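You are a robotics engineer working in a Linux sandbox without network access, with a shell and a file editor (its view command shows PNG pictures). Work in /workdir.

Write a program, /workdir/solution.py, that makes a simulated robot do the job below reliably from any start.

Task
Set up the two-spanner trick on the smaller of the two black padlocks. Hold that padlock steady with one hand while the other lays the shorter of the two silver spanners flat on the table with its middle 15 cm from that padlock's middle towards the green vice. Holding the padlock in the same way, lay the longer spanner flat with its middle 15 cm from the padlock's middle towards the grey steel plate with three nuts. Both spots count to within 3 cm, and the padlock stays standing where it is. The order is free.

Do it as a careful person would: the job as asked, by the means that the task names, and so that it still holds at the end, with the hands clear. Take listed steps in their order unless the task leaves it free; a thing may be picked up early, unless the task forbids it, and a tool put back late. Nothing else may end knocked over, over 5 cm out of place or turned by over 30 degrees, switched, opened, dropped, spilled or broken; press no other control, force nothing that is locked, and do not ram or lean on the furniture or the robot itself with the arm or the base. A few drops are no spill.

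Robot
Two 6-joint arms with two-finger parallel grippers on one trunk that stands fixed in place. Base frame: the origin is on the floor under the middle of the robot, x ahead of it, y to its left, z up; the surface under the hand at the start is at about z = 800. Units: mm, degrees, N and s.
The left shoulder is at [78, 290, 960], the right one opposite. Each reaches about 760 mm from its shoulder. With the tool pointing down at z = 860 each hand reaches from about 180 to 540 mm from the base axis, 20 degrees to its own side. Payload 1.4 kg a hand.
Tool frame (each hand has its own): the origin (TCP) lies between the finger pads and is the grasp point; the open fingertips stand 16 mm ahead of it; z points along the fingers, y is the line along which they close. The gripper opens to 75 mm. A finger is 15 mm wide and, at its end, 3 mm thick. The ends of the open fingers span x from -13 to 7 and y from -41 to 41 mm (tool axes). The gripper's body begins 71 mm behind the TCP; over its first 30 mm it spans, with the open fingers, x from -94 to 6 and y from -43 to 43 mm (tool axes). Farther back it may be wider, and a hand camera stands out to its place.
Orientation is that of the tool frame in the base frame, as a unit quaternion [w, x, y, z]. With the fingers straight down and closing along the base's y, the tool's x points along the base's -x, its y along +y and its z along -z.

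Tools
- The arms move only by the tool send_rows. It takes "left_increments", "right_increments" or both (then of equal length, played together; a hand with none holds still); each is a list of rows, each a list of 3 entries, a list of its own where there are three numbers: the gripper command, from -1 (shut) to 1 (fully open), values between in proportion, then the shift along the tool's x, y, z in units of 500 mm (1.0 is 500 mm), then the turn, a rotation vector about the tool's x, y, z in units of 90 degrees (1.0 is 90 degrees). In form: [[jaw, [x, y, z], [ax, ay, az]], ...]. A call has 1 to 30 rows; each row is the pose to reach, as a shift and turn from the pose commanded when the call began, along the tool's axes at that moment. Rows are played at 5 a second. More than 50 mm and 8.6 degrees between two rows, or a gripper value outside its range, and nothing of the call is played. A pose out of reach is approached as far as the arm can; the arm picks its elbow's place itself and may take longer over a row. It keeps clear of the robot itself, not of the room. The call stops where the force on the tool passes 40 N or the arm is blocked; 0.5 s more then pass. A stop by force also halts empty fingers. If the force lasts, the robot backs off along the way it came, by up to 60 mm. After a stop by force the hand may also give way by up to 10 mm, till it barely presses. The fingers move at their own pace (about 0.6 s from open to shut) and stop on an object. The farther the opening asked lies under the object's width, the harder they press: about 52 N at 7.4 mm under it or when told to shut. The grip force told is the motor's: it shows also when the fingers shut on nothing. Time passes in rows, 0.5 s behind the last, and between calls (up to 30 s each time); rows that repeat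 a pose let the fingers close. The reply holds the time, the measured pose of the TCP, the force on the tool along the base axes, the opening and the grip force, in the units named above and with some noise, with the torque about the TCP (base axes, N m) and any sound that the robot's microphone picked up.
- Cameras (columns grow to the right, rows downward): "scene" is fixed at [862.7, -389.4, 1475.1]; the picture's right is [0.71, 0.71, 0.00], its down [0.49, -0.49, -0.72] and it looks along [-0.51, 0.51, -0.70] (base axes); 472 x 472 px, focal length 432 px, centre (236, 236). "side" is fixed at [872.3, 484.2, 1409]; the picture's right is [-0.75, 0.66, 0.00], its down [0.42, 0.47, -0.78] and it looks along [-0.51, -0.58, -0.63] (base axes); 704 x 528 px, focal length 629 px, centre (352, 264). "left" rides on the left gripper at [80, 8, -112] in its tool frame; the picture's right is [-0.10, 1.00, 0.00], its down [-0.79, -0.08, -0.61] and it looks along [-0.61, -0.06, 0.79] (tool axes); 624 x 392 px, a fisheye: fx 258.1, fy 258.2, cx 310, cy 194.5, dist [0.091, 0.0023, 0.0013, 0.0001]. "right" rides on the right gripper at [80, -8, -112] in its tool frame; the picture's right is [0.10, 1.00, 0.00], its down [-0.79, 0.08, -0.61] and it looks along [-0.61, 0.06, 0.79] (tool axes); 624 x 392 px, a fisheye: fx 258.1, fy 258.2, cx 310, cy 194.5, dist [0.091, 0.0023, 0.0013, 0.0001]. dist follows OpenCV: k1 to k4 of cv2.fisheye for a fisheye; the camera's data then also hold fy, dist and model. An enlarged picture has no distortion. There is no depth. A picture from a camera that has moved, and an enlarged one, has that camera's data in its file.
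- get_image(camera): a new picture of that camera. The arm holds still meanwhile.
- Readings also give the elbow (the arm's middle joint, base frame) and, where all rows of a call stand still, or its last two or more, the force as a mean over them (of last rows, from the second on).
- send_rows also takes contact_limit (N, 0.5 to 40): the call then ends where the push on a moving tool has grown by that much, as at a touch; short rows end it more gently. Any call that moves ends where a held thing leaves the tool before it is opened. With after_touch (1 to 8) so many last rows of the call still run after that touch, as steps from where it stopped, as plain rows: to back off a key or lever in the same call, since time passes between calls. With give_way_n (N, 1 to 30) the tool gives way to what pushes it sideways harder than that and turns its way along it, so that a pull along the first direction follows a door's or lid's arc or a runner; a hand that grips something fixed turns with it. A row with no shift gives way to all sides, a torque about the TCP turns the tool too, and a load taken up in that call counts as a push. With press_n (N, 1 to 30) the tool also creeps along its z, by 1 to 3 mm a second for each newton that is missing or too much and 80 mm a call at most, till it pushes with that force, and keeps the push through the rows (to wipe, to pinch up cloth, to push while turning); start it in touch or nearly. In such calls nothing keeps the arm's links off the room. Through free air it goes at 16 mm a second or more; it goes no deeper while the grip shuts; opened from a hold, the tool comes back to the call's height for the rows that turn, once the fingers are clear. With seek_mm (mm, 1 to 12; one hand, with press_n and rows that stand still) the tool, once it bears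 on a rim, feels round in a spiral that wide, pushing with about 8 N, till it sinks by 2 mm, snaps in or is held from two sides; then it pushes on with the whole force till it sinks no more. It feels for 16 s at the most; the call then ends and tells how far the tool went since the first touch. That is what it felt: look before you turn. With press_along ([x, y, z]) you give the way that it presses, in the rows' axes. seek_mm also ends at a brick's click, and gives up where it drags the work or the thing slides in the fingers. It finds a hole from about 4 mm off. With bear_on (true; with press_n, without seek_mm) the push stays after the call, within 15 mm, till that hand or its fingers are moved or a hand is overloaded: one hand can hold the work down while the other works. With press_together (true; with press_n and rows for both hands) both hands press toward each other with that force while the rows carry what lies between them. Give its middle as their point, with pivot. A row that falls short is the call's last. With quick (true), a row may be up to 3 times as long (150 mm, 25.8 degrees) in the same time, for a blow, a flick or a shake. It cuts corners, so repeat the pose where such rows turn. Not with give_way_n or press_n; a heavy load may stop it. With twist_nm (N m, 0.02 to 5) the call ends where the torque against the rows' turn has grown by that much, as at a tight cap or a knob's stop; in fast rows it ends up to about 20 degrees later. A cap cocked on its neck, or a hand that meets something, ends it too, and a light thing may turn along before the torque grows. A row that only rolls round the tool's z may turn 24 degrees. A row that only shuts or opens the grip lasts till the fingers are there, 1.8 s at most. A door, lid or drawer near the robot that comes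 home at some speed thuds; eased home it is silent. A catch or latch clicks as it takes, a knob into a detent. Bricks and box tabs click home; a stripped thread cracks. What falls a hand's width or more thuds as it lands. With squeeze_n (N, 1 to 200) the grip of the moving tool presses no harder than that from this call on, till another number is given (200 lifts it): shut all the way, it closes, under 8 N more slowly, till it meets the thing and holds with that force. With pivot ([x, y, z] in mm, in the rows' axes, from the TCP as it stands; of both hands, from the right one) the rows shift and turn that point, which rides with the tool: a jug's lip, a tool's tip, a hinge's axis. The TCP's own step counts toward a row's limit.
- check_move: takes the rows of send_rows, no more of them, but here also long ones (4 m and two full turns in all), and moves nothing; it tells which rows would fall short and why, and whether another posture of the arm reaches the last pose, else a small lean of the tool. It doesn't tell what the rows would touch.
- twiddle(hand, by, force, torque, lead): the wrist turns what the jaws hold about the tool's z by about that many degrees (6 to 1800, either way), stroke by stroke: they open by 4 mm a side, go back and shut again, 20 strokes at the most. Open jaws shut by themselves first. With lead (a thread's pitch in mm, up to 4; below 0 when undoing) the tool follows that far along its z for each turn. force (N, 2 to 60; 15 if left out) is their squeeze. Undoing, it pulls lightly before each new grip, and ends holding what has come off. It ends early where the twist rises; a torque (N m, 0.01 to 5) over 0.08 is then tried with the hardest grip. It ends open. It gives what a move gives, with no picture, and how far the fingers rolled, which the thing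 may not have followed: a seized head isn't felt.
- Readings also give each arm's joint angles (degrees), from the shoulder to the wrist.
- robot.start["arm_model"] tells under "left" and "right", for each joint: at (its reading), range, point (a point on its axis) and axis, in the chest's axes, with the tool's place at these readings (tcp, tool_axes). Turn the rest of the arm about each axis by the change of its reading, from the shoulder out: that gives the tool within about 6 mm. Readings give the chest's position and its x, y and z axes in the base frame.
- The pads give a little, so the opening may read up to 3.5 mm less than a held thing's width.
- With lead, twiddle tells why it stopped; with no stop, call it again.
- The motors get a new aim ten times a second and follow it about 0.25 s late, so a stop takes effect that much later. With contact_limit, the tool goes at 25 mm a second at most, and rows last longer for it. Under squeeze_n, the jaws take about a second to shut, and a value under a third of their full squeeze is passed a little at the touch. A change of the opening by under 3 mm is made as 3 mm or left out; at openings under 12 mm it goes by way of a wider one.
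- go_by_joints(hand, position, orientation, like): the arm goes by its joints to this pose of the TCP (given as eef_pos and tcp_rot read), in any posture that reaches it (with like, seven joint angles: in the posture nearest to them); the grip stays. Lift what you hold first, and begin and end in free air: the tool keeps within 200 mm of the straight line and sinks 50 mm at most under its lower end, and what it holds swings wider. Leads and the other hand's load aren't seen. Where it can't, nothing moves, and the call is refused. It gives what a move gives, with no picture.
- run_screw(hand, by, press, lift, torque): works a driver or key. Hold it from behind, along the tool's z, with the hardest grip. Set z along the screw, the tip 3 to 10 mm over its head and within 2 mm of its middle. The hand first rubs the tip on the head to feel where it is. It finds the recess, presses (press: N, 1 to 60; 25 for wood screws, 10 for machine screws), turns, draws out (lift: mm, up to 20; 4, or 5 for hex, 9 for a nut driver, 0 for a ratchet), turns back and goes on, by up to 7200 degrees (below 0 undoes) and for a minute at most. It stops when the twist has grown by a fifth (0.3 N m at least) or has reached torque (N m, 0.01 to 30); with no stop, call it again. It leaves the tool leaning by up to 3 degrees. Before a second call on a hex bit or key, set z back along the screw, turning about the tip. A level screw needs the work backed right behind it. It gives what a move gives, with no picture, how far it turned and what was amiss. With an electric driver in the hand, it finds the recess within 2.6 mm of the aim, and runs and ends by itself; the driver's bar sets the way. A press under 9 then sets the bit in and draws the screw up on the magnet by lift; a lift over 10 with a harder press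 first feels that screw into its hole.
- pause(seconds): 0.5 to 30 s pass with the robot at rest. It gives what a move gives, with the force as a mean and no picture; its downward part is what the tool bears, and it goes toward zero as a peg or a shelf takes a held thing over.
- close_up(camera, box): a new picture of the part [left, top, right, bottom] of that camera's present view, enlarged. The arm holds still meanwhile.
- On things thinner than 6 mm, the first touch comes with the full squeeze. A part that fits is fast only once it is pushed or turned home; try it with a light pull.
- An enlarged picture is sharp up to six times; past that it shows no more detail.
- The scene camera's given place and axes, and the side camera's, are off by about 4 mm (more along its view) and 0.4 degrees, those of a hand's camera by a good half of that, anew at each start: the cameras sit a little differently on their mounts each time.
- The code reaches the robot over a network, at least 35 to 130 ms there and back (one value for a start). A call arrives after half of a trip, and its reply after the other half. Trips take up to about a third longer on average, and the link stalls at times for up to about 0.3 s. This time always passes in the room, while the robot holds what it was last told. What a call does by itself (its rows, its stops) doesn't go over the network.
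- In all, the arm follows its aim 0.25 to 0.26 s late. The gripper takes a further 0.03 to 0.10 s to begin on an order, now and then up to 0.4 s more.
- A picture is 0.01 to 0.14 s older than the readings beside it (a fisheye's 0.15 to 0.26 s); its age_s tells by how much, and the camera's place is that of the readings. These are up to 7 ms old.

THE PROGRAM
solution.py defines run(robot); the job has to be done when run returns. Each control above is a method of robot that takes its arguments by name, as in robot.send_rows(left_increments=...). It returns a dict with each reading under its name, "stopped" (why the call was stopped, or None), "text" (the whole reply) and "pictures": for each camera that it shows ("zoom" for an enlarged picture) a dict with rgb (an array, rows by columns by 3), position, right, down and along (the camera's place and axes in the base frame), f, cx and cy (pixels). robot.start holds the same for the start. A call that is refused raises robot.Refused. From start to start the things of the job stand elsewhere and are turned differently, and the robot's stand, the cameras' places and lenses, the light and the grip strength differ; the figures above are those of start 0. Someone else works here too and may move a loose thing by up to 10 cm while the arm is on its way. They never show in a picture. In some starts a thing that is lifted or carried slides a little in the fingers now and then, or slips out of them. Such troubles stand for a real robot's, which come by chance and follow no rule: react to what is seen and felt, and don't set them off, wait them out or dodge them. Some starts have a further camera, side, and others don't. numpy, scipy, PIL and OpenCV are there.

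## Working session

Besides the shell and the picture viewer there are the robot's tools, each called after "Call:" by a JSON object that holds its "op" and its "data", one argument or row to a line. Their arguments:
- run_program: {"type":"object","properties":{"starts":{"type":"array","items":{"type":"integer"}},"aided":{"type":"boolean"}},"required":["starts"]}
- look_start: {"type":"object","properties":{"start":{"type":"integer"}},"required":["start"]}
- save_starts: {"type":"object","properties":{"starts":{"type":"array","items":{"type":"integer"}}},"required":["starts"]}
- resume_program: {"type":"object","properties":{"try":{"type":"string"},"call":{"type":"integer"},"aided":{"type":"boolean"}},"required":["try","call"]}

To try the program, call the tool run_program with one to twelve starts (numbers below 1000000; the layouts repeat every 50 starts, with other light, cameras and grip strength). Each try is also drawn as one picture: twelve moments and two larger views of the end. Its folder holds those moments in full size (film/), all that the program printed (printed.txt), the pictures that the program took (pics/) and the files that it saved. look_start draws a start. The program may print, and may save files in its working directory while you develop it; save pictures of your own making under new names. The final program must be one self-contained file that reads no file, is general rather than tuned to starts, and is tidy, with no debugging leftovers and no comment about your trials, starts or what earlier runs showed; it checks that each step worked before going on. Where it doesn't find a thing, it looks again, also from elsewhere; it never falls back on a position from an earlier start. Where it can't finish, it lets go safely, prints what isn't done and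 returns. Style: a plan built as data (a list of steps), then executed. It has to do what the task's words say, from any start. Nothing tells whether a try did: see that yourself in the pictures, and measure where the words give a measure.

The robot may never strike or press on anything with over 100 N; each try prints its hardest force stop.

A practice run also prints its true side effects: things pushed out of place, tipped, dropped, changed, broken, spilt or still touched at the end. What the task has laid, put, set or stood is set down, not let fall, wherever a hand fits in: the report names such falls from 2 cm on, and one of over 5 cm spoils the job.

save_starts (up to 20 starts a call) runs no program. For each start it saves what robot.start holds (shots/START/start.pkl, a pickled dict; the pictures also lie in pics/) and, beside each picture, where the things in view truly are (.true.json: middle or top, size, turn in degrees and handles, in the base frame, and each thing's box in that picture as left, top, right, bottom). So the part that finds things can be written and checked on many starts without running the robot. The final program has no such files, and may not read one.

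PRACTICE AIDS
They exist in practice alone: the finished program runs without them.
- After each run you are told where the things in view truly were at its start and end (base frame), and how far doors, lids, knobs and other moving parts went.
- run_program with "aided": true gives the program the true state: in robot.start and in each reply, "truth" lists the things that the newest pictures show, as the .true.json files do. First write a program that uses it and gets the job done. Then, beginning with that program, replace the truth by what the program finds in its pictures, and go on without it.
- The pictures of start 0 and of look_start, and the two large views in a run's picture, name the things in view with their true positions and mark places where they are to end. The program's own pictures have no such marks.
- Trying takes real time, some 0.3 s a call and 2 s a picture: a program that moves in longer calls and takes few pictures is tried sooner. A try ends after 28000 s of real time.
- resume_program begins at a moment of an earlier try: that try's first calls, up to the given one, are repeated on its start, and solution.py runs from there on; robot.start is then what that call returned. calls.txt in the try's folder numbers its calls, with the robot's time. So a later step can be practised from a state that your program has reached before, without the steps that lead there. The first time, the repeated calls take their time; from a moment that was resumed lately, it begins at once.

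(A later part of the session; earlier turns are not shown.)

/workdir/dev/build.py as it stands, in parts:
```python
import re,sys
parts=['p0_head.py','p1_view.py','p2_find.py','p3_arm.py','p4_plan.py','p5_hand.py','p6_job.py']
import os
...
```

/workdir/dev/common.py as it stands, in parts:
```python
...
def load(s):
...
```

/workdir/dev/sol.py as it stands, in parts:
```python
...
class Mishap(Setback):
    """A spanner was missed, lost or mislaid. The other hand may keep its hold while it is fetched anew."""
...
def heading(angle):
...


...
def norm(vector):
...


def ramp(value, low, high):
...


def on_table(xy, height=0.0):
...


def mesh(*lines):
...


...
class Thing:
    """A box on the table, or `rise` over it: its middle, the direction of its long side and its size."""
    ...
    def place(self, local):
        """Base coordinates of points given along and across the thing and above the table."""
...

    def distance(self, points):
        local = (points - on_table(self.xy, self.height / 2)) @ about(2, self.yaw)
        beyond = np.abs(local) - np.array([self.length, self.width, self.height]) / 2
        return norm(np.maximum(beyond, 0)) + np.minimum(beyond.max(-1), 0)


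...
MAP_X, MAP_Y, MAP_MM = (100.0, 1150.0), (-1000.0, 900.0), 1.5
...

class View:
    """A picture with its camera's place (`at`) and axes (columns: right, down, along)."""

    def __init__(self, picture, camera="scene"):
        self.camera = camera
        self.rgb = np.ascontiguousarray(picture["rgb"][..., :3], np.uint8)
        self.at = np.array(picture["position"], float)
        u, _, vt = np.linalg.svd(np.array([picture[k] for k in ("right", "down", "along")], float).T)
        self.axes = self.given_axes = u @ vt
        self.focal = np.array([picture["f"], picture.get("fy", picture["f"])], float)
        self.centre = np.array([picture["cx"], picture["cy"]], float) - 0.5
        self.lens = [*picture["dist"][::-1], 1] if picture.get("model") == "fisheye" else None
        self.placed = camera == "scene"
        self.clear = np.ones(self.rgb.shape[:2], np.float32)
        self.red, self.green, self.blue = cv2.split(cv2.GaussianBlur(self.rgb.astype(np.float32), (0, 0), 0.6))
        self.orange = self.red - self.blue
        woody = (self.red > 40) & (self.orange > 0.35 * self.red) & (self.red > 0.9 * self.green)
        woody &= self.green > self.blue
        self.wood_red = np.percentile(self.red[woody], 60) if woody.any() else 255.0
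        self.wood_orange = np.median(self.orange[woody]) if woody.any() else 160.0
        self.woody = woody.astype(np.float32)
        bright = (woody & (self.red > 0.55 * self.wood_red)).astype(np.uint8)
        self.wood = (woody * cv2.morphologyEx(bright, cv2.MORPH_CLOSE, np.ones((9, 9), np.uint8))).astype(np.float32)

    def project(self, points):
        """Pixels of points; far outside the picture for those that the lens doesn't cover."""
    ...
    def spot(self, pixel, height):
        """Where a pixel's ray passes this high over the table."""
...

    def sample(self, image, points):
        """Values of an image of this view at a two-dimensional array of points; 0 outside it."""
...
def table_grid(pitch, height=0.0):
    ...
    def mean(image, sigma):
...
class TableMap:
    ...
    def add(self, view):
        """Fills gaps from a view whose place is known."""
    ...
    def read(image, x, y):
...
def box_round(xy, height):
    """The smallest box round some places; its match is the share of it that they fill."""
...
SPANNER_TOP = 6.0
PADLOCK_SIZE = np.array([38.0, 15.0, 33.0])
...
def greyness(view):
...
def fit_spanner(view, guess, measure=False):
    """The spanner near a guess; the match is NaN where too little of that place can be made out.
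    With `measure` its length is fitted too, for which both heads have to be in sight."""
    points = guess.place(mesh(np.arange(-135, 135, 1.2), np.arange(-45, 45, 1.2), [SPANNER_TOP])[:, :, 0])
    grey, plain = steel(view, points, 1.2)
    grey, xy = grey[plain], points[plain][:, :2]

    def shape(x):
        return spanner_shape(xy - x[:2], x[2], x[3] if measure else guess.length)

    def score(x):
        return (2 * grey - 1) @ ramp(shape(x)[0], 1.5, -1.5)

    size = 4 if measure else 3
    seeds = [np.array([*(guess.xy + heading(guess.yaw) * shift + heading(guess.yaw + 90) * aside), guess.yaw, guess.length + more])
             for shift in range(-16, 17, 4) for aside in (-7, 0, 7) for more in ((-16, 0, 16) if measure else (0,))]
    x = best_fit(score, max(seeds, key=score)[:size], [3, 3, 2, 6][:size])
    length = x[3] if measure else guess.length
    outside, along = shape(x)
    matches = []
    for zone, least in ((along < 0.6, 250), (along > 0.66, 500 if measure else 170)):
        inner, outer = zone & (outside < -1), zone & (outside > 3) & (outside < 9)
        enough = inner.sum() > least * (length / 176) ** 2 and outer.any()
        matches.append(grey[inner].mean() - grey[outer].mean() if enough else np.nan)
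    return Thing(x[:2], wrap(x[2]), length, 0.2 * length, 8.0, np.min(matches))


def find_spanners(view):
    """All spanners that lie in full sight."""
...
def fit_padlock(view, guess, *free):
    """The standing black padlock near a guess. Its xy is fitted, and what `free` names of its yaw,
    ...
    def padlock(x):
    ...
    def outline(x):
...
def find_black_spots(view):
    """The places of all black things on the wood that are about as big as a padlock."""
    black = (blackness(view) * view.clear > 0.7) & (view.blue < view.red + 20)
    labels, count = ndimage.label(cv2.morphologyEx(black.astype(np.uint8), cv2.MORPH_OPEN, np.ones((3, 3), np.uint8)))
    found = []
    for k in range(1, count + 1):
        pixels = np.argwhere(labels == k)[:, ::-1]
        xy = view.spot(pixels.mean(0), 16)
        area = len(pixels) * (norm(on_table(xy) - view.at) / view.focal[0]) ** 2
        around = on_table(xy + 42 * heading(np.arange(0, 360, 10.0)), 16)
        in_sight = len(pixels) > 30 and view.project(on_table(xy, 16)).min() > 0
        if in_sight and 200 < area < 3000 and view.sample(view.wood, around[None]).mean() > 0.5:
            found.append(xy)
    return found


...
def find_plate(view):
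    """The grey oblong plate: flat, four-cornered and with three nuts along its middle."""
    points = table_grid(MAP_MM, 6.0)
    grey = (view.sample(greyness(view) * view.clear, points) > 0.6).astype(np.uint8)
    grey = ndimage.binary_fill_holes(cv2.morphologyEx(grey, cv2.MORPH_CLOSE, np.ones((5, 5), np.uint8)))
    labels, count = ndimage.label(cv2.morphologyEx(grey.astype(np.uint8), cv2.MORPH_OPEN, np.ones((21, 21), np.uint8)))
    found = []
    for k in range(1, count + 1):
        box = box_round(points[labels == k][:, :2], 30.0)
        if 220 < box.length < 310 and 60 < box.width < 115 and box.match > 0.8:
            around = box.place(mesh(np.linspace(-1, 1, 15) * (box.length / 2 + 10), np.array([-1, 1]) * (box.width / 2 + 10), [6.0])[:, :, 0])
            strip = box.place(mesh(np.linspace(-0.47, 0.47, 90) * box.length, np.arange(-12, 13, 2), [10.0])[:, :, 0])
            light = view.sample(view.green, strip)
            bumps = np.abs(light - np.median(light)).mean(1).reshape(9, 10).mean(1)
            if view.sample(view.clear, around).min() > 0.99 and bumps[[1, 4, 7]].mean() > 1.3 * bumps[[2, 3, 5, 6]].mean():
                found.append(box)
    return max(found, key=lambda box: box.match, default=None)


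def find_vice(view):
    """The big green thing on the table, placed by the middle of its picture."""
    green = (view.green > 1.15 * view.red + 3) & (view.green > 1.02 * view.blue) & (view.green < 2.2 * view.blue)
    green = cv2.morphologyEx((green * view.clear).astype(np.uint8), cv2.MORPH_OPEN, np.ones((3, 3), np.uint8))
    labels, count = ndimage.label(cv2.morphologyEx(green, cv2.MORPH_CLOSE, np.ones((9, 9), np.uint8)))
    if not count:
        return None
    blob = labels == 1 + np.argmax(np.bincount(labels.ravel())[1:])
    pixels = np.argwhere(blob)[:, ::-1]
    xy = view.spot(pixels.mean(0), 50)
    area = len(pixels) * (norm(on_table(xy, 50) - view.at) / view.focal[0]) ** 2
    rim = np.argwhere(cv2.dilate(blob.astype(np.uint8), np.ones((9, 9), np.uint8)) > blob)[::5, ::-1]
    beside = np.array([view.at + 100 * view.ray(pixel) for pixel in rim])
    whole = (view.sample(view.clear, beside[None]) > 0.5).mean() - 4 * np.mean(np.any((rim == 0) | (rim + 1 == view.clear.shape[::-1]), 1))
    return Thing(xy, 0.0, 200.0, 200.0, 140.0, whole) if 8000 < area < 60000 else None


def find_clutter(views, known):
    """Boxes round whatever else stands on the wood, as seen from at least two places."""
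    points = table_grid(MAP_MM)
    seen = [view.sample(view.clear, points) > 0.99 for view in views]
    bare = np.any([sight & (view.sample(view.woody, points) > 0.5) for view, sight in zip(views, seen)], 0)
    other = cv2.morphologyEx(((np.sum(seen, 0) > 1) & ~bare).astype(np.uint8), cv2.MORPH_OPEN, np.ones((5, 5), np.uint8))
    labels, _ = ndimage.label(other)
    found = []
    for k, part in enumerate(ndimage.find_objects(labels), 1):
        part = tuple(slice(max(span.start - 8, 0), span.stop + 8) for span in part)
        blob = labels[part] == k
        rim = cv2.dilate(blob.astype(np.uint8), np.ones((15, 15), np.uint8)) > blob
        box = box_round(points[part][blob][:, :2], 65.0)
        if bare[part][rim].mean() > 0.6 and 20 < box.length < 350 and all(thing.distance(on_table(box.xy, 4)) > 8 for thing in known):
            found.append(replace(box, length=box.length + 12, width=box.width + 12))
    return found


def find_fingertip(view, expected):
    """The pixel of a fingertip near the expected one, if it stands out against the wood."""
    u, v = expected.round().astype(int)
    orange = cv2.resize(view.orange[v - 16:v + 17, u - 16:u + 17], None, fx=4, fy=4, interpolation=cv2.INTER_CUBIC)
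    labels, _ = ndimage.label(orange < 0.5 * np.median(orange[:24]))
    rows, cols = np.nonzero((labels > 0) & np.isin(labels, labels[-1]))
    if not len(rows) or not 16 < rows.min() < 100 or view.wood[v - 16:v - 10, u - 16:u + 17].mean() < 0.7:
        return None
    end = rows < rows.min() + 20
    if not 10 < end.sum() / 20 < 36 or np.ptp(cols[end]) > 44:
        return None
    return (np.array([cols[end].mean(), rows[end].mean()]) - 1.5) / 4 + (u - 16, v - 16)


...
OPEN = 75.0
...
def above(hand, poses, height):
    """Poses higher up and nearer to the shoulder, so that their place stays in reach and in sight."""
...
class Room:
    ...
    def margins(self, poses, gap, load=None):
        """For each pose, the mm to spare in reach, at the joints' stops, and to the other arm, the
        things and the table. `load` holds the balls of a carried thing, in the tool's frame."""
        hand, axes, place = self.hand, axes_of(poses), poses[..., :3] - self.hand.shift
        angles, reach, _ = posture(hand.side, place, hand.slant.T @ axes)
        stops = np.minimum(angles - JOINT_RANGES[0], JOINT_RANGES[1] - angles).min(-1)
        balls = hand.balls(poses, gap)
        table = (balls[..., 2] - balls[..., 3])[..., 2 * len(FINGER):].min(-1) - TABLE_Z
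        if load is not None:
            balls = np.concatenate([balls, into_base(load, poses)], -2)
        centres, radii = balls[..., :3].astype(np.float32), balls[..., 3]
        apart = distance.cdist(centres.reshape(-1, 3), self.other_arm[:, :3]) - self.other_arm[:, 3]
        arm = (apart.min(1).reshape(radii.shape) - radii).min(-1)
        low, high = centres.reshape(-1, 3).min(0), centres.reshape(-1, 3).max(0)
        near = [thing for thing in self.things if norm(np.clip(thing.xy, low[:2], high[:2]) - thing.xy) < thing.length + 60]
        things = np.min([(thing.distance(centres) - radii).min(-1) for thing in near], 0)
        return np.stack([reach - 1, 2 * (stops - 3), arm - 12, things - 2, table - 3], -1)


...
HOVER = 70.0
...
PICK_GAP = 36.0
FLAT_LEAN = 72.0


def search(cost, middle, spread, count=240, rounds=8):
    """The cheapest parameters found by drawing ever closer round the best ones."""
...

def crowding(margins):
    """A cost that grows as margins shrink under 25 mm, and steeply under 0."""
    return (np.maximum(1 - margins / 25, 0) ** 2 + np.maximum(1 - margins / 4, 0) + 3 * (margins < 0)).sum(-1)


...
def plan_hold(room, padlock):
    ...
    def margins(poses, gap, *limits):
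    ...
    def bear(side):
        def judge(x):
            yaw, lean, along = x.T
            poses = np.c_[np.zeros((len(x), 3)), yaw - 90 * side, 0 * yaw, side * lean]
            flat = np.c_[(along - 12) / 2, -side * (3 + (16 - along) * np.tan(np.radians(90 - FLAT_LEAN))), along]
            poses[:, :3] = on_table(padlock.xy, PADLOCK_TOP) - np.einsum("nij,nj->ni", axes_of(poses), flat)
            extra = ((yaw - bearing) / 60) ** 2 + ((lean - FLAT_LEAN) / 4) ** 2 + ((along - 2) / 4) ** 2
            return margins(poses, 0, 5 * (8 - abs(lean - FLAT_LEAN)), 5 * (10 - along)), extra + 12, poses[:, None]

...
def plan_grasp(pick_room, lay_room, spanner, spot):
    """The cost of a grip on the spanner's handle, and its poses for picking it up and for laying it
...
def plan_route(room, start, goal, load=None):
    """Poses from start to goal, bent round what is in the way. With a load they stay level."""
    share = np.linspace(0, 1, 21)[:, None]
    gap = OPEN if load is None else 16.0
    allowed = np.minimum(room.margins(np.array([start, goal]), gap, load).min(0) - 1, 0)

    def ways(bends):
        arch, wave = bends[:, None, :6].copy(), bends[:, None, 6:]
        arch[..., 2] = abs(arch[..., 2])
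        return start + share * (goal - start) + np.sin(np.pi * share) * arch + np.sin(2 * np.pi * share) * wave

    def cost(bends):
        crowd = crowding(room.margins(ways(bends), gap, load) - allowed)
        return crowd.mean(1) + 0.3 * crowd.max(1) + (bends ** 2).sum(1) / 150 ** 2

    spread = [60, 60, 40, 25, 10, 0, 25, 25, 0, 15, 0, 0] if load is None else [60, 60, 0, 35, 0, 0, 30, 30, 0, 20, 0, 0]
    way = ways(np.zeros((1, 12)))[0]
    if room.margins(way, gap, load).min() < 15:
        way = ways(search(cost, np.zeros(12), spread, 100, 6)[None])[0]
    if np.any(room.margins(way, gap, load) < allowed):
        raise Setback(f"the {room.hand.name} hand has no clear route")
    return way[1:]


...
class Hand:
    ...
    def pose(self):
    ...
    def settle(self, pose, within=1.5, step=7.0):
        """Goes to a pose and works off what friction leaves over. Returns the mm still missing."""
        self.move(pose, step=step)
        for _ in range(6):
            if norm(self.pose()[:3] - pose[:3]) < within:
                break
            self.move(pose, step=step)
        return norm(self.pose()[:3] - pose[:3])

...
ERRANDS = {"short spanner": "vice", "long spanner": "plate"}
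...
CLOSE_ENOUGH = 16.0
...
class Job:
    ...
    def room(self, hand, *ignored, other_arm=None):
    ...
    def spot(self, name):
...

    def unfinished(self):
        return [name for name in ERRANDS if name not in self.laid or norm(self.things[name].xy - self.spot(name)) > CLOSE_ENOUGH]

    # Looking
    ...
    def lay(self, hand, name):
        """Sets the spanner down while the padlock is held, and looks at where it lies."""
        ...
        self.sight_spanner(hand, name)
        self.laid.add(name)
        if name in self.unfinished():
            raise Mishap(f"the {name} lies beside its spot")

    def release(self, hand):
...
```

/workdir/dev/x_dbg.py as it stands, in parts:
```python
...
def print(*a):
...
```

```bash
cd /workdir/dev && mkdir -p bak3 && cp p*.py bak3/ && python3 - <<'E'
import re
s=open('p2_find.py').read()
a=s.index('def find_clutter'); b=s.index('def find_fingertip')
s=s[:a]+'''def find_clutter(views, known):
    """Boxes round whatever else stands on the table."""
    points = table_grid(MAP_MM)
    seen = np.any([view.sample(view.clear, points) > 0.99 for view in views], 0)
    bare = np.any([view.sample(view.woody * view.clear, points) > 0.5 for view in views], 0)
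    lit = np.any([view.sample(view.wood * view.clear, points) > 0.5 for view in views], 0)
    near_edge = points[np.argmax(lit.sum(1) > 0.6 * np.maximum(seen.sum(1), 300)), 0, 0]
    labels, _ = ndimage.label(opened(seen & ~bare, 5))
    found = []
    for k, part in enumerate(ndimage.find_objects(labels), 1):
        part = tuple(slice(max(span.start - 8, 0), span.stop + 8) for span in part)
        blob = labels[part] == k
        box = box_round(points[part][blob][:, :2], 65.0)
        on_wood = box.xy[0] > near_edge + 25 and bare[part][rim_of(blob, 15)].mean() > 0.6
        if on_wood and 20 < box.length < 350 and all(thing.distance(points[part][blob]).min() > 3 for thing in known):
            found.append(replace(box, length=box.length + 12, width=box.width + 12))
    return found


'''+s[b:]
s=s.replace("ndimage.label(cv2.morphologyEx(black.astype(np.uint8), cv2.MORPH_OPEN, np.ones((3, 3), np.uint8)))","ndimage.label(opened(black, 3))")
s=s.replace('''    grey = (view.sample(greyness(view) * view.clear, points) > 0.6).astype(np.uint8)
    grey = ndimage.binary_fill_holes(cv2.morphologyEx(grey, cv2.MORPH_CLOSE, np.ones((5, 5), np.uint8)))
    labels, count = ndimage.label(cv2.morphologyEx(grey.astype(np.uint8), cv2.MORPH_OPEN, np.ones((21, 21), np.uint8)))
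''','''    grey = view.sample(greyness(view) * view.clear, points) > 0.6
    labels, count = ndimage.label(opened(ndimage.binary_fill_holes(closed(grey, 5)), 21))
''')
s=s.replace('''    green = cv2.morphologyEx((green * view.clear).astype(np.uint8), cv2.MORPH_OPEN, np.ones((3, 3), np.uint8))
    labels, count = ndimage.label(cv2.morphologyEx(green, cv2.MORPH_CLOSE, np.ones((9, 9), np.uint8)))
''','''    labels, count = ndimage.label(closed(opened(green * view.clear, 3), 9))
''')
s=s.replace("rim = np.argwhere(cv2.dilate(blob.astype(np.uint8), np.ones((9, 9), np.uint8)) > blob)[::5, ::-1]","rim = np.argwhere(rim_of(blob, 9))[::5, ::-1]")
s=s.replace('''    whole = (view.sample(view.clear, beside[None]) > 0.5).mean() - 4 * np.mean(np.any((rim == 0) | (rim + 1 == view.clear.shape[::-1]), 1))
''','''    cut_off = np.any((rim == 0) | (rim + 1 == view.clear.shape[::-1]), 1)
    whole = (view.sample(view.clear, beside[None]) > 0.5).mean() - 4 * cut_off.mean()
''')
s=s.replace('''            around = box.place(mesh(np.linspace(-1, 1, 15) * (box.length / 2 + 10), np.array([-1, 1]) * (box.width / 2 + 10), [6.0])[:, :, 0])
            strip = box.place(mesh(np.linspace(-0.47, 0.47, 90) * box.length, np.arange(-12, 13, 2), [10.0])[:, :, 0])
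''','''            around = box.grid(np.linspace(-1, 1, 15) * (box.length / 2 + 10), np.array([-1, 1]) * (box.width / 2 + 10), 6.0)
            strip = box.grid(np.linspace(-0.47, 0.47, 90) * box.length, np.arange(-12, 13, 2), 10.0)
''')
s=s.replace("guess.place(mesh(np.arange(-135, 135, 1.2), np.arange(-45, 45, 1.2), [SPANNER_TOP])[:, :, 0])","guess.grid(np.arange(-135, 135, 1.2), np.arange(-45, 45, 1.2), SPANNER_TOP)")
open('p2_find.py','w').write(s)

s=open('p0_head.py').read()
s=s.replace('''    def distance(self, points):''','''    def grid(self, along, across, height):
        return self.place(mesh(along, across, [height])[:, :, 0])

    def distance(self, points):''')
open('p0_head.py','w').write(s)

s=open('p1_view.py').read()
s=s.replace('''

class View:''','''

def opened(mask, size):
    return cv2.morphologyEx(mask.astype(np.uint8), cv2.MORPH_OPEN, np.ones((size, size), np.uint8))


def closed(mask, size):
    return cv2.morphologyEx(mask.astype(np.uint8), cv2.MORPH_CLOSE, np.ones((size, size), np.uint8))


def rim_of(mask, size):
    return cv2.dilate(mask.astype(np.uint8), np.ones((size, size), np.uint8)) > mask


class View:''',1)
s=s.replace('''        bright = (woody & (self.red > 0.55 * self.wood_red)).astype(np.uint8)
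        self.wood = (woody * cv2.morphologyEx(bright, cv2.MORPH_CLOSE, np.ones((9, 9), np.uint8))).astype(np.float32)
''','''        self.wood = self.woody * closed(woody & (self.red > 0.55 * self.wood_red), 9)
''')
open('p1_view.py','w').write(s)

s=open('p6_job.py').read()
s=s.replace('''        self.laid.add(name)
        if name in self.unfinished():
            raise Mishap(f"the {name} lies beside its spot")
''','''        if not self.on_spot(name):
            raise Mishap(f"the {name} lies beside its spot")
        self.laid.add(name)
''')
s=s.replace('''    def unfinished(self):
        return [name for name in ERRANDS if name not in self.laid or norm(self.things[name].xy - self.spot(name)) > CLOSE_ENOUGH]
''','''    def on_spot(self, name):
        return norm(self.things[name].xy - self.spot(name)) <= CLOSE_ENOUGH

    def unfinished(self):
        return [name for name in ERRANDS if not (name in self.laid and self.on_spot(name))]
''')
open('p6_job.py','w').write(s)

s=open('p5_hand.py').read()
s=s.replace('''        for _ in range(6):
            if norm(self.pose()[:3] - pose[:3]) < within:
''','''        for attempt in range(8):
            if norm(self.pose()[:3] - pose[:3]) < within + 0.4 * attempt:
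''')
open('p5_hand.py','w').write(s)
E
python3 build.py && python3 - <<'E'
from common import *
from sol import *
import glob
for f in sorted(glob.glob('views/*.pkl')):
    tb,T,views=pickle.load(open(f,'rb'))
    known=[Thing(np.array(t['centre'][:2]),t['yaw'],*t['size']) for k,t in T.items() if 'spanner' in k or k=='small padlock']
    known+=[Thing(tb+[-55,705],0,200,200,140),Thing(tb+[-105,-440],90,247,78,30)]
    print(f[6:-4],[f'{(b.xy-tb).round().astype(int)} {b.length:.0f}x{b.width:.0f}' for b in find_clutter(views,known) if b.xy[0]-tb[0]<100 and abs(b.xy[1]-tb[1])<650], [bool(find_plate(v)) for v in views].count(True), [bool(find_vice(v)) for v in views].count(True))
v=View(load(0)['pictures']['scene']); print(v.wood.dtype, v.wood.mean())
E
awk 'length>130' sol.py | wc -l; awk 'length>120' sol.py | wc -l
```

```text
013_start68 ['[  2 422] 104x62'] 1 1
013_start75 ['[ -3 401] 70x42', '[  49 -247] 52x30'] 1 2
013_start82 ['[ -7 396] 77x45', '[  50 -240] 48x29'] 1 3
013_start96 ['[-16 401] 70x47', '[  40 -254] 55x31'] 1 2
014_start102 ['[ -4 412] 69x43'] 2 3
014_start105 ['[  2 405] 64x46', '[  51 -235] 40x32'] 2 5
014_start106 ['[  0 413] 98x60', '[  50 -266] 99x38'] 1 2
014_start107 ['[  0 402] 71x43', '[  51 -242] 52x31'] 1 2
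014_start108 ['[ -4 392] 70x44', '[  53 -244] 39x32'] 1 3
014_start112 ['[  7 397] 70x44', '[  57 -248] 44x25'] 1 3
014_start116 ['[  3 391] 69x42'] 2 2
014_start117 ['[-29 391] 46x38', '[  37 -264] 54x31', '[  61 -295] 51x31'] 1 3
014_start119 ['[ -6 419] 72x44', '[  46 -234] 57x32'] 1 3
014_start121 ['[-22 403] 51x50', '[  67 -259] 102x35'] 1 2
014_start131 ['[-11 408] 63x60', '[  77 -278] 121x35'] 1 3
014_start134 ['[-13 403] 60x54', '[  79 -273] 135x39'] 1 2
015_start105 ['[  2 405] 63x45', '[  52 -234] 43x28'] 2 5
015_start200 ['[  0 396] 102x63', '[  60 -274] 107x40'] 1 2
015_start201 ['[  0 391] 69x44', '[  49 -242] 40x23'] 1 1
015_start203 ['[  6 399] 71x45', '[  58 -243] 52x28'] 1 3
015_start204 ['[  7 409] 100x59', '[  72 -274] 129x40'] 1 2
015_start209 ['[-13 398] 70x46', '[  40 -242] 39x32'] 1 2
015_start210 ['[ -6 399] 71x44', '[  46 -246] 52x34'] 1 2
015_start211 ['[ -5 398] 74x45', '[  49 -244] 50x30'] 1 3
015_start213 ['[ -4 414] 109x63', '[  61 -256] 64x30'] 1 1
015_start214 ['[-10 397] 45x44', '[ 17 409] 38x29', '[  48 -246] 47x27'] 1 3
015_start240 ['[ -2 401] 74x47', '[  52 -237] 55x33'] 1 3
015_start243 ['[  1 412] 109x63', '[  65 -263] 104x38', '[ 100 -312] 41x23'] 1 2
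float32 0.5297867
4
17
```

```bash
cd /workdir/dev; awk 'length>120 {print FILENAME": "FNR": "length": "$0}' p[0-6]_*.py
```

```text
p1_view.py: 176: 122:                 step = np.linalg.solve(slope.T @ slope + count * prior, slope.T @ (miss * weight) - count * prior @ error)
p2_find.py: 55: 131:     seeds = [np.array([*(guess.xy + heading(guess.yaw) * shift + heading(guess.yaw + 90) * aside), guess.yaw, guess.length + more])
p2_find.py: 99: 122:     wood = cv2.fillConvexPoly((view.woody * ramp(red, 0.25, 0.4)).astype(np.float32), outline.round().astype(np.int32), 0)
p2_find.py: 126: 128:     pixels = mesh(*[np.arange(-int(50 * per_mm), int(50 * per_mm), skip) + int(c) for c in view.project(middle)]).reshape(-1, 2)
p2_find.py: 199: 124:             around = box.grid(np.linspace(-1, 1, 15) * (box.length / 2 + 10), np.array([-1, 1]) * (box.width / 2 + 10), 6.0)
p2_find.py: 203: 123:             if view.sample(view.clear, around).min() > 0.99 and bumps[[1, 4, 7]].mean() > 1.3 * bumps[[2, 3, 5, 6]].mean():
p3_arm.py: 12: 128: PALM = np.array([*([x, y, -86, 21] for x in (-14, -44, -74) for y in (-25, 25)), *([-44, 0, z, 31] for z in (-120, -155, -185)),
p3_arm.py: 121: 124:         near = [thing for thing in self.things if norm(np.clip(thing.xy, low[:2], high[:2]) - thing.xy) < thing.length + 60]
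p4_plan.py: 62: 126:         return np.c_[room.margins(poses, gap), room.margins(above(hand, poses, HOVER), OPEN)[:, :3] + 4, np.transpose(limits)]
p4_plan.py: 71: 130:             edges = [on_table(padlock.xy + end * widest)[:, None] + np.outer(np.linspace(8, 29, 8), [0, 0, 1]) for end in (1, -1)]
p4_plan.py: 74: 122:             extra = ((yaw - bearing) / 80) ** 2 + ((yaw - square) / skew) ** 2 + ((tilt - 25) / 60) ** 2 + (lean / 5) ** 2
p4_plan.py: 120: 124:             limits = [0.22 * spanner.length - abs(along), 42 - tilt, tilt + 25, 2 * (16 - abs(lean)), 4 * (8 - norm(aside))]
p4_plan.py: 121: 138:             extra = (along / 25) ** 2 + ((tilt - 10) / 40) ** 2 + (lean / 6) ** 2 + ((last_yaw - yaw) / 150) ** 2 + (norm(aside) / 5) ** 2
p4_plan.py: 152: 121:     spread = [60, 60, 40, 25, 10, 0, 25, 25, 0, 15, 0, 0] if load is None else [60, 60, 0, 35, 0, 0, 30, 30, 0, 20, 0, 0]
p5_hand.py: 19: 124:         return self.readings[self.name + "_eef_pos"] + self.shift, self.slant @ Rotation.from_quat([x, y, z, w]).as_matrix()
p6_job.py: 9: 134: LOOKOUTS = [REST, (390, 300, 1060, 5, 25, 0), (380, 190, 1040, -20, 15, 0), (300, 400, 1040, -15, 10, 0), (330, 400, 1080, 25, 30, 0)]
p6_job.py: 202: 136:             return plan_grasp(self.room(hand, name), self.room(hand, name, other_arm=holder_arm), self.things[name], self.spot(name))[1]
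```

```bash
cd /workdir/dev && python3 - <<'E'
def sub(f,*pairs):
    s=open(f).read()
    for a,b in pairs:
        assert s.count(a)==1,(f,a)
        s=s.replace(a,b)
    open(f,'w').write(s)
sub('p1_view.py',('''                step = np.linalg.solve(slope.T @ slope + count * prior, slope.T @ (miss * weight) - count * prior @ error)
''','''                pull = slope.T @ (miss * weight) - count * prior @ error
                step = np.linalg.solve(slope.T @ slope + count * prior, pull)
'''))
sub('p2_find.py',
('''    seeds = [np.array([*(guess.xy + heading(guess.yaw) * shift + heading(guess.yaw + 90) * aside), guess.yaw, guess.length + more])
             for shift in range(-16, 17, 4) for aside in (-7, 0, 7) for more in ((-16, 0, 16) if measure else (0,))]
''','''    seeds = [np.array([*guess.place([ahead, aside, 0])[:2], guess.yaw, guess.length + more])
             for ahead, aside, more in product(range(-16, 17, 4), (-7, 0, 7), (-16, 0, 16) if measure else (0,))]
'''),
('''    wood = cv2.fillConvexPoly((view.woody * ramp(red, 0.25, 0.4)).astype(np.float32), outline.round().astype(np.int32), 0)
''','''    wood = (view.woody * ramp(red, 0.25, 0.4)).astype(np.float32)
    cv2.fillConvexPoly(wood, outline.round().astype(np.int32), 0)
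'''),
('''    pixels = mesh(*[np.arange(-int(50 * per_mm), int(50 * per_mm), skip) + int(c) for c in view.project(middle)]).reshape(-1, 2)
''','''    span = np.arange(-int(50 * per_mm), int(50 * per_mm), skip)
    pixels = mesh(span, span).reshape(-1, 2) + view.project(middle).astype(int)
'''),
('''            around = box.grid(np.linspace(-1, 1, 15) * (box.length / 2 + 10), np.array([-1, 1]) * (box.width / 2 + 10), 6.0)
''','''            end, flank = box.length / 2 + 10, box.width / 2 + 10
            in_sight = view.sample(view.clear, box.grid(np.linspace(-end, end, 15), [-flank, flank], 6.0)).min() > 0.99
'''),
('''if view.sample(view.clear, around).min() > 0.99 and bumps''','''if in_sight and bumps'''))
sub('p3_arm.py',
('''PALM = np.array([*([x, y, -86, 21] for x in (-14, -44, -74) for y in (-25, 25)), *([-44, 0, z, 31] for z in (-120, -155, -185)),
''','''PALM = np.array([*([x, y, -86, 21] for x in (-14, -44, -74) for y in (-25, 25)),
                 *([-44, 0, z, 31] for z in (-120, -155, -185)),
'''),
('''        low, high = centres.reshape(-1, 3).min(0), centres.reshape(-1, 3).max(0)
        near = [thing for thing in self.things if norm(np.clip(thing.xy, low[:2], high[:2]) - thing.xy) < thing.length + 60]
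''','''        low, high = centres.reshape(-1, 3).min(0)[:2], centres.reshape(-1, 3).max(0)[:2]
        near = [thing for thing in self.things if norm(np.clip(thing.xy, low, high) - thing.xy) < thing.length + 60]
'''))
sub('p4_plan.py',
('''        return np.c_[room.margins(poses, gap), room.margins(above(hand, poses, HOVER), OPEN)[:, :3] + 4, np.transpose(limits)]
''','''        hovering = room.margins(above(hand, poses, HOVER), OPEN)[:, :3] + 4
        return np.c_[room.margins(poses, gap), hovering, np.transpose(limits)]
'''),
('''            edges = [on_table(padlock.xy + end * widest)[:, None] + np.outer(np.linspace(8, 29, 8), [0, 0, 1]) for end in (1, -1)]
''','''            upward = np.outer(np.linspace(8, 29, 8), [0, 0, 1])
            edges = [on_table(padlock.xy + end * widest)[:, None] + upward for end in (1, -1)]
'''),
('''            extra = ((yaw - bearing) / 80) ** 2 + ((yaw - square) / skew) ** 2 + ((tilt - 25) / 60) ** 2 + (lean / 5) ** 2
''','''            extra = squares((yaw - bearing) / 80, (yaw - square) / skew, (tilt - 25) / 60, lean / 5)
'''),
('''((yaw - bearing) / 60) ** 2 + ((lean - FLAT_LEAN) / 4) ** 2 + ((along - 2) / 4) ** 2''','''squares((yaw - bearing) / 60, (lean - FLAT_LEAN) / 4, (along - 2) / 4)'''),
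('''            limits = [0.22 * spanner.length - abs(along), 42 - tilt, tilt + 25, 2 * (16 - abs(lean)), 4 * (8 - norm(aside))]
            extra = (along / 25) ** 2 + ((tilt - 10) / 40) ** 2 + (lean / 6) ** 2 + ((last_yaw - yaw) / 150) ** 2 + (norm(aside) / 5) ** 2
''','''            limits = [0.22 * spanner.length - abs(along), 42 - tilt, tilt + 25,
                      2 * (16 - abs(lean)), 4 * (8 - norm(aside))]
            extra = squares(along / 25, (tilt - 10) / 40, lean / 6, (last_yaw - yaw) / 150, norm(aside) / 5)
'''),
('''def crowding(margins):''','''def squares(*terms):
    return np.square(terms).sum(0)


def crowding(margins):'''),
('''    spread = [60, 60, 40, 25, 10, 0, 25, 25, 0, 15, 0, 0] if load is None else [60, 60, 0, 35, 0, 0, 30, 30, 0, 20, 0, 0]
    way = ways(np.zeros((1, 12)))[0]
    if room.margins(way, gap, load).min() < 15:
        way = ways(search(cost, np.zeros(12), spread, 100, 6)[None])[0]
''','''    way = ways(np.zeros((1, 12)))[0]
    if room.margins(way, gap, load).min() < 15:
        way = ways(search(cost, np.zeros(12), FREE_BENDS if load is None else LEVEL_BENDS, 100, 6)[None])[0]
'''),
('''FLAT_LEAN = 72.0
''','''FLAT_LEAN = 72.0
FREE_BENDS = (60, 60, 40, 25, 10, 0, 25, 25, 0, 15, 0, 0)
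LEVEL_BENDS = (60, 60, 0, 35, 0, 0, 30, 30, 0, 20, 0, 0)
'''))
sub('p5_hand.py',('''        return self.readings[self.name + "_eef_pos"] + self.shift, self.slant @ Rotation.from_quat([x, y, z, w]).as_matrix()
''','''        axes = Rotation.from_quat([x, y, z, w]).as_matrix()
        return self.readings[self.name + "_eef_pos"] + self.shift, self.slant @ axes
'''))
sub('p6_job.py',('''(380, 190, 1040, -20, 15, 0), (300''','''(380, 190, 1040, -20, 15, 0),
            (300'''),
('''            return plan_grasp(self.room(hand, name), self.room(hand, name, other_arm=holder_arm), self.things[name], self.spot(name))[1]
''','''            rooms = self.room(hand, name), self.room(hand, name, other_arm=holder_arm)
            return plan_grasp(*rooms, self.things[name], self.spot(name))[1]
'''))
E
python3 build.py x_dbg.py; awk 'length>120' sol.py | wc -l; python3 -m pyflakes sol.py 2>&1 | head; cat t_plan.py | head -50
```

```text
0
python3.13: No module named pyflakes
from common import load,truth
import sol
from sol import *
import time,sys
np.set_printoptions(precision=0,suppress=True,linewidth=200)
def fake(s,slant=0):
    T=truth(s); tb=np.array(T['wooden table top']['top'][:2]); c=lambda n:np.array(T[n]['centre'][:2])
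    j=Job.__new__(Job); j.readings={}; j.hands=[Hand(None,j.readings,n) for n in SIDES]; j.laid=set(); j.holder=None
    for h in j.hands: put(h,h.mirrored(REST),75)
    j.things={'padlock':Thing(c('small padlock'),90,38,15,57),'short spanner':Thing(c('seventeen millimetre spanner'),90,176,35,8),'long spanner':Thing(c('nineteen millimetre spanner'),90,202,40,8),
      'vice':Thing(tb+[-55,690],0,200,200,140),'plate':Thing(tb+[-105,-440],90,262,82,30)}
    j.clutter=[Thing(tb+[38,-235],90,60,35,70),Thing(tb+[-25,392],0,80,50,50)]
    return j
def put(h,pose,gap):
    x,y,z,w=Rotation.from_matrix(h.slant.T@axes_of(pose)).as_quat(); h.readings.update({h.name+'_tcp_rot':[w,x,y,z],h.name+'_eef_pos':pose[:3]-h.shift,h.name+'_finger_gap':gap})
if __name__=='__main__':
  for s in (map(int,sys.argv[1:]) if len(sys.argv)>1 else range(50)):
    j=fake(s)
    for k in range(2):
        t=time.time()
        try: steps=j.plan()
        except Setback as e: print(s,'FAIL',e); break
        early=steps[0][0].__name__=='take'; tk=[x for x in steps if x[0].__name__=='take'][0]; _,layer,name,arm=tk; holder=j.other(layer)
        hr=j.room(holder,'padlock'); c1,(hp,)=plan_hold(hr,j.things['padlock'])
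        lr=j.room(layer,name,other_arm=arm); pr=j.room(layer,name) if early else lr
        c2,(pick,lay)=plan_grasp(pr,lr,j.things[name],j.spot(name)); load_=into_tool(spanner_balls(j.things[name]),pick)
        way=plan_route(pr,lifted(pick),lifted(lay),load_)
        print(s,name[0],layer.name[0],'E' if early else ' ','hold %.1f'%c1,hp[2:]-[800,0,0,0],hr.margins(hp,75)[[0,3,4]].clip(0,99),'| grasp %.1f'%c2,'off',round(norm(pick[:2]-j.things[name].xy)),pick[3:],round(lay[3]),pr.margins(pick,36,load_)[:4].clip(0,99),lr.margins(lay,36,load_)[:4].clip(0,99),pr.margins(way,16,load_).min(0)[:4].clip(0,99),'%.0fs'%(time.time()-t))
        j.things[name]=replace(j.things[name],xy=j.spot(name),yaw=lay[3]); j.laid.add(name)
```

```bash
cd /workdir/dev && sed -i 's/j.laid=set(); j.holder=None/j.laid=set(); j.holder=None; j.tries=Counter()/' t_plan.py && python3 t_plan.py 12 32 46 | cut -c1-220; python3 - <<'E'
from common import *
from sol import *
tb,T,views=pickle.load(open('views/015_start105.pkl','rb'))
for v in views:
    print(v.camera,[ (s.xy.round(),round(s.length)) for s in find_spanners(v)],[(xy.round(),round(fit_padlock(v,Thing(xy,0.,*PADLOCK_SIZE),'yaw','length').match,2)) for xy in find_black_spots(v)],find_plate(v) and find_plate(v).xy)
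E
```

```text
12 s l   hold 0.0 [32.  0. 25. -0.] [91. 46. 86.] | grasp 2.2 off 23 [-90.  39.  -0.] -41 [99. 51. 99. 46.] [12. 69. 55. 46.] [10. 64. 62. 46.] 10s
12 l r E hold 12.6 [ 65.  52.  -0. -72.] [12. 25. 43.] | grasp 1.2 off 3 [90. 15. -1.] 34 [99. 56. 99. 46.] [26. 55. 51.  7.] [23. 49. 99.  7.] 13s
32 s l   hold 0.1 [31.  1. 32. -0.] [24. 46. 69.] | grasp 1.1 off 10 [-90.  36.  -0.] -36 [99. 68. 99. 46.] [24. 89. 44. 46.] [21. 76. 40. 46.] 7s
32 l r   hold 1.2 [34. -9. 55. -1.] [12. 46. 12.] | grasp 0.8 off 5 [-90.  26.   0.] -31 [99. 75. 99. 46.] [27. 77. 30. 46.] [24. 70. 30. 41.] 7s
46 s l   hold 0.0 [33.  0. 25. -0.] [71. 46. 87.] | grasp 1.3 off 14 [-90.  37.  -0.] -41 [99. 82. 99. 46.] [20. 82. 47. 46.] [17. 78. 54. 46.] 7s
46 l r   hold 12.2 [ 65.  45.  -0. -72.] [37. 19. 44.] | grasp 0.6 off 1 [-90.  14.   0.] -40 [99. 45. 99. 46.] [28. 58. 65. 24.] [25. 52. 32. 23.] 9s
left [(array([ 543., -104.]), 203)] [(array([ 723., -337.]), np.float32(0.98))] [ 574.74993896 -537.99993896]
right [(array([540., 327.]), 167)] [] None
scene [(array([541., 330.]), 173)] [(array([1039.,  625.]), 0.0), (array([966., 156.]), 0.0), (array([ 721., -332.]), np.float32(0.98))] None
left [(array([541., 332.]), 181), (array([ 544., -105.]), 204)] [(array([584., -24.]), np.float32(1.0)), (array([645., 284.]), np.float32(0.85)), (array([ 722., -335.]), np.float32(0.97))] None
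right [(array([ 544., -105.]), 206)] [(array([584., -24.]), np.float32(1.0)), (array([530., 262.]), 0.0), (array([ 724., -334.]), np.float32(1.0))] [ 576.25 -538.75]
scene [(array([541., 329.]), 172)] [(array([1039.,  626.]), 0.0), (array([965., 157.]), 0.0), (array([650., 278.]), np.float32(0.84)), (array([ 721., -332.]), np.float32(0.98))] None
```

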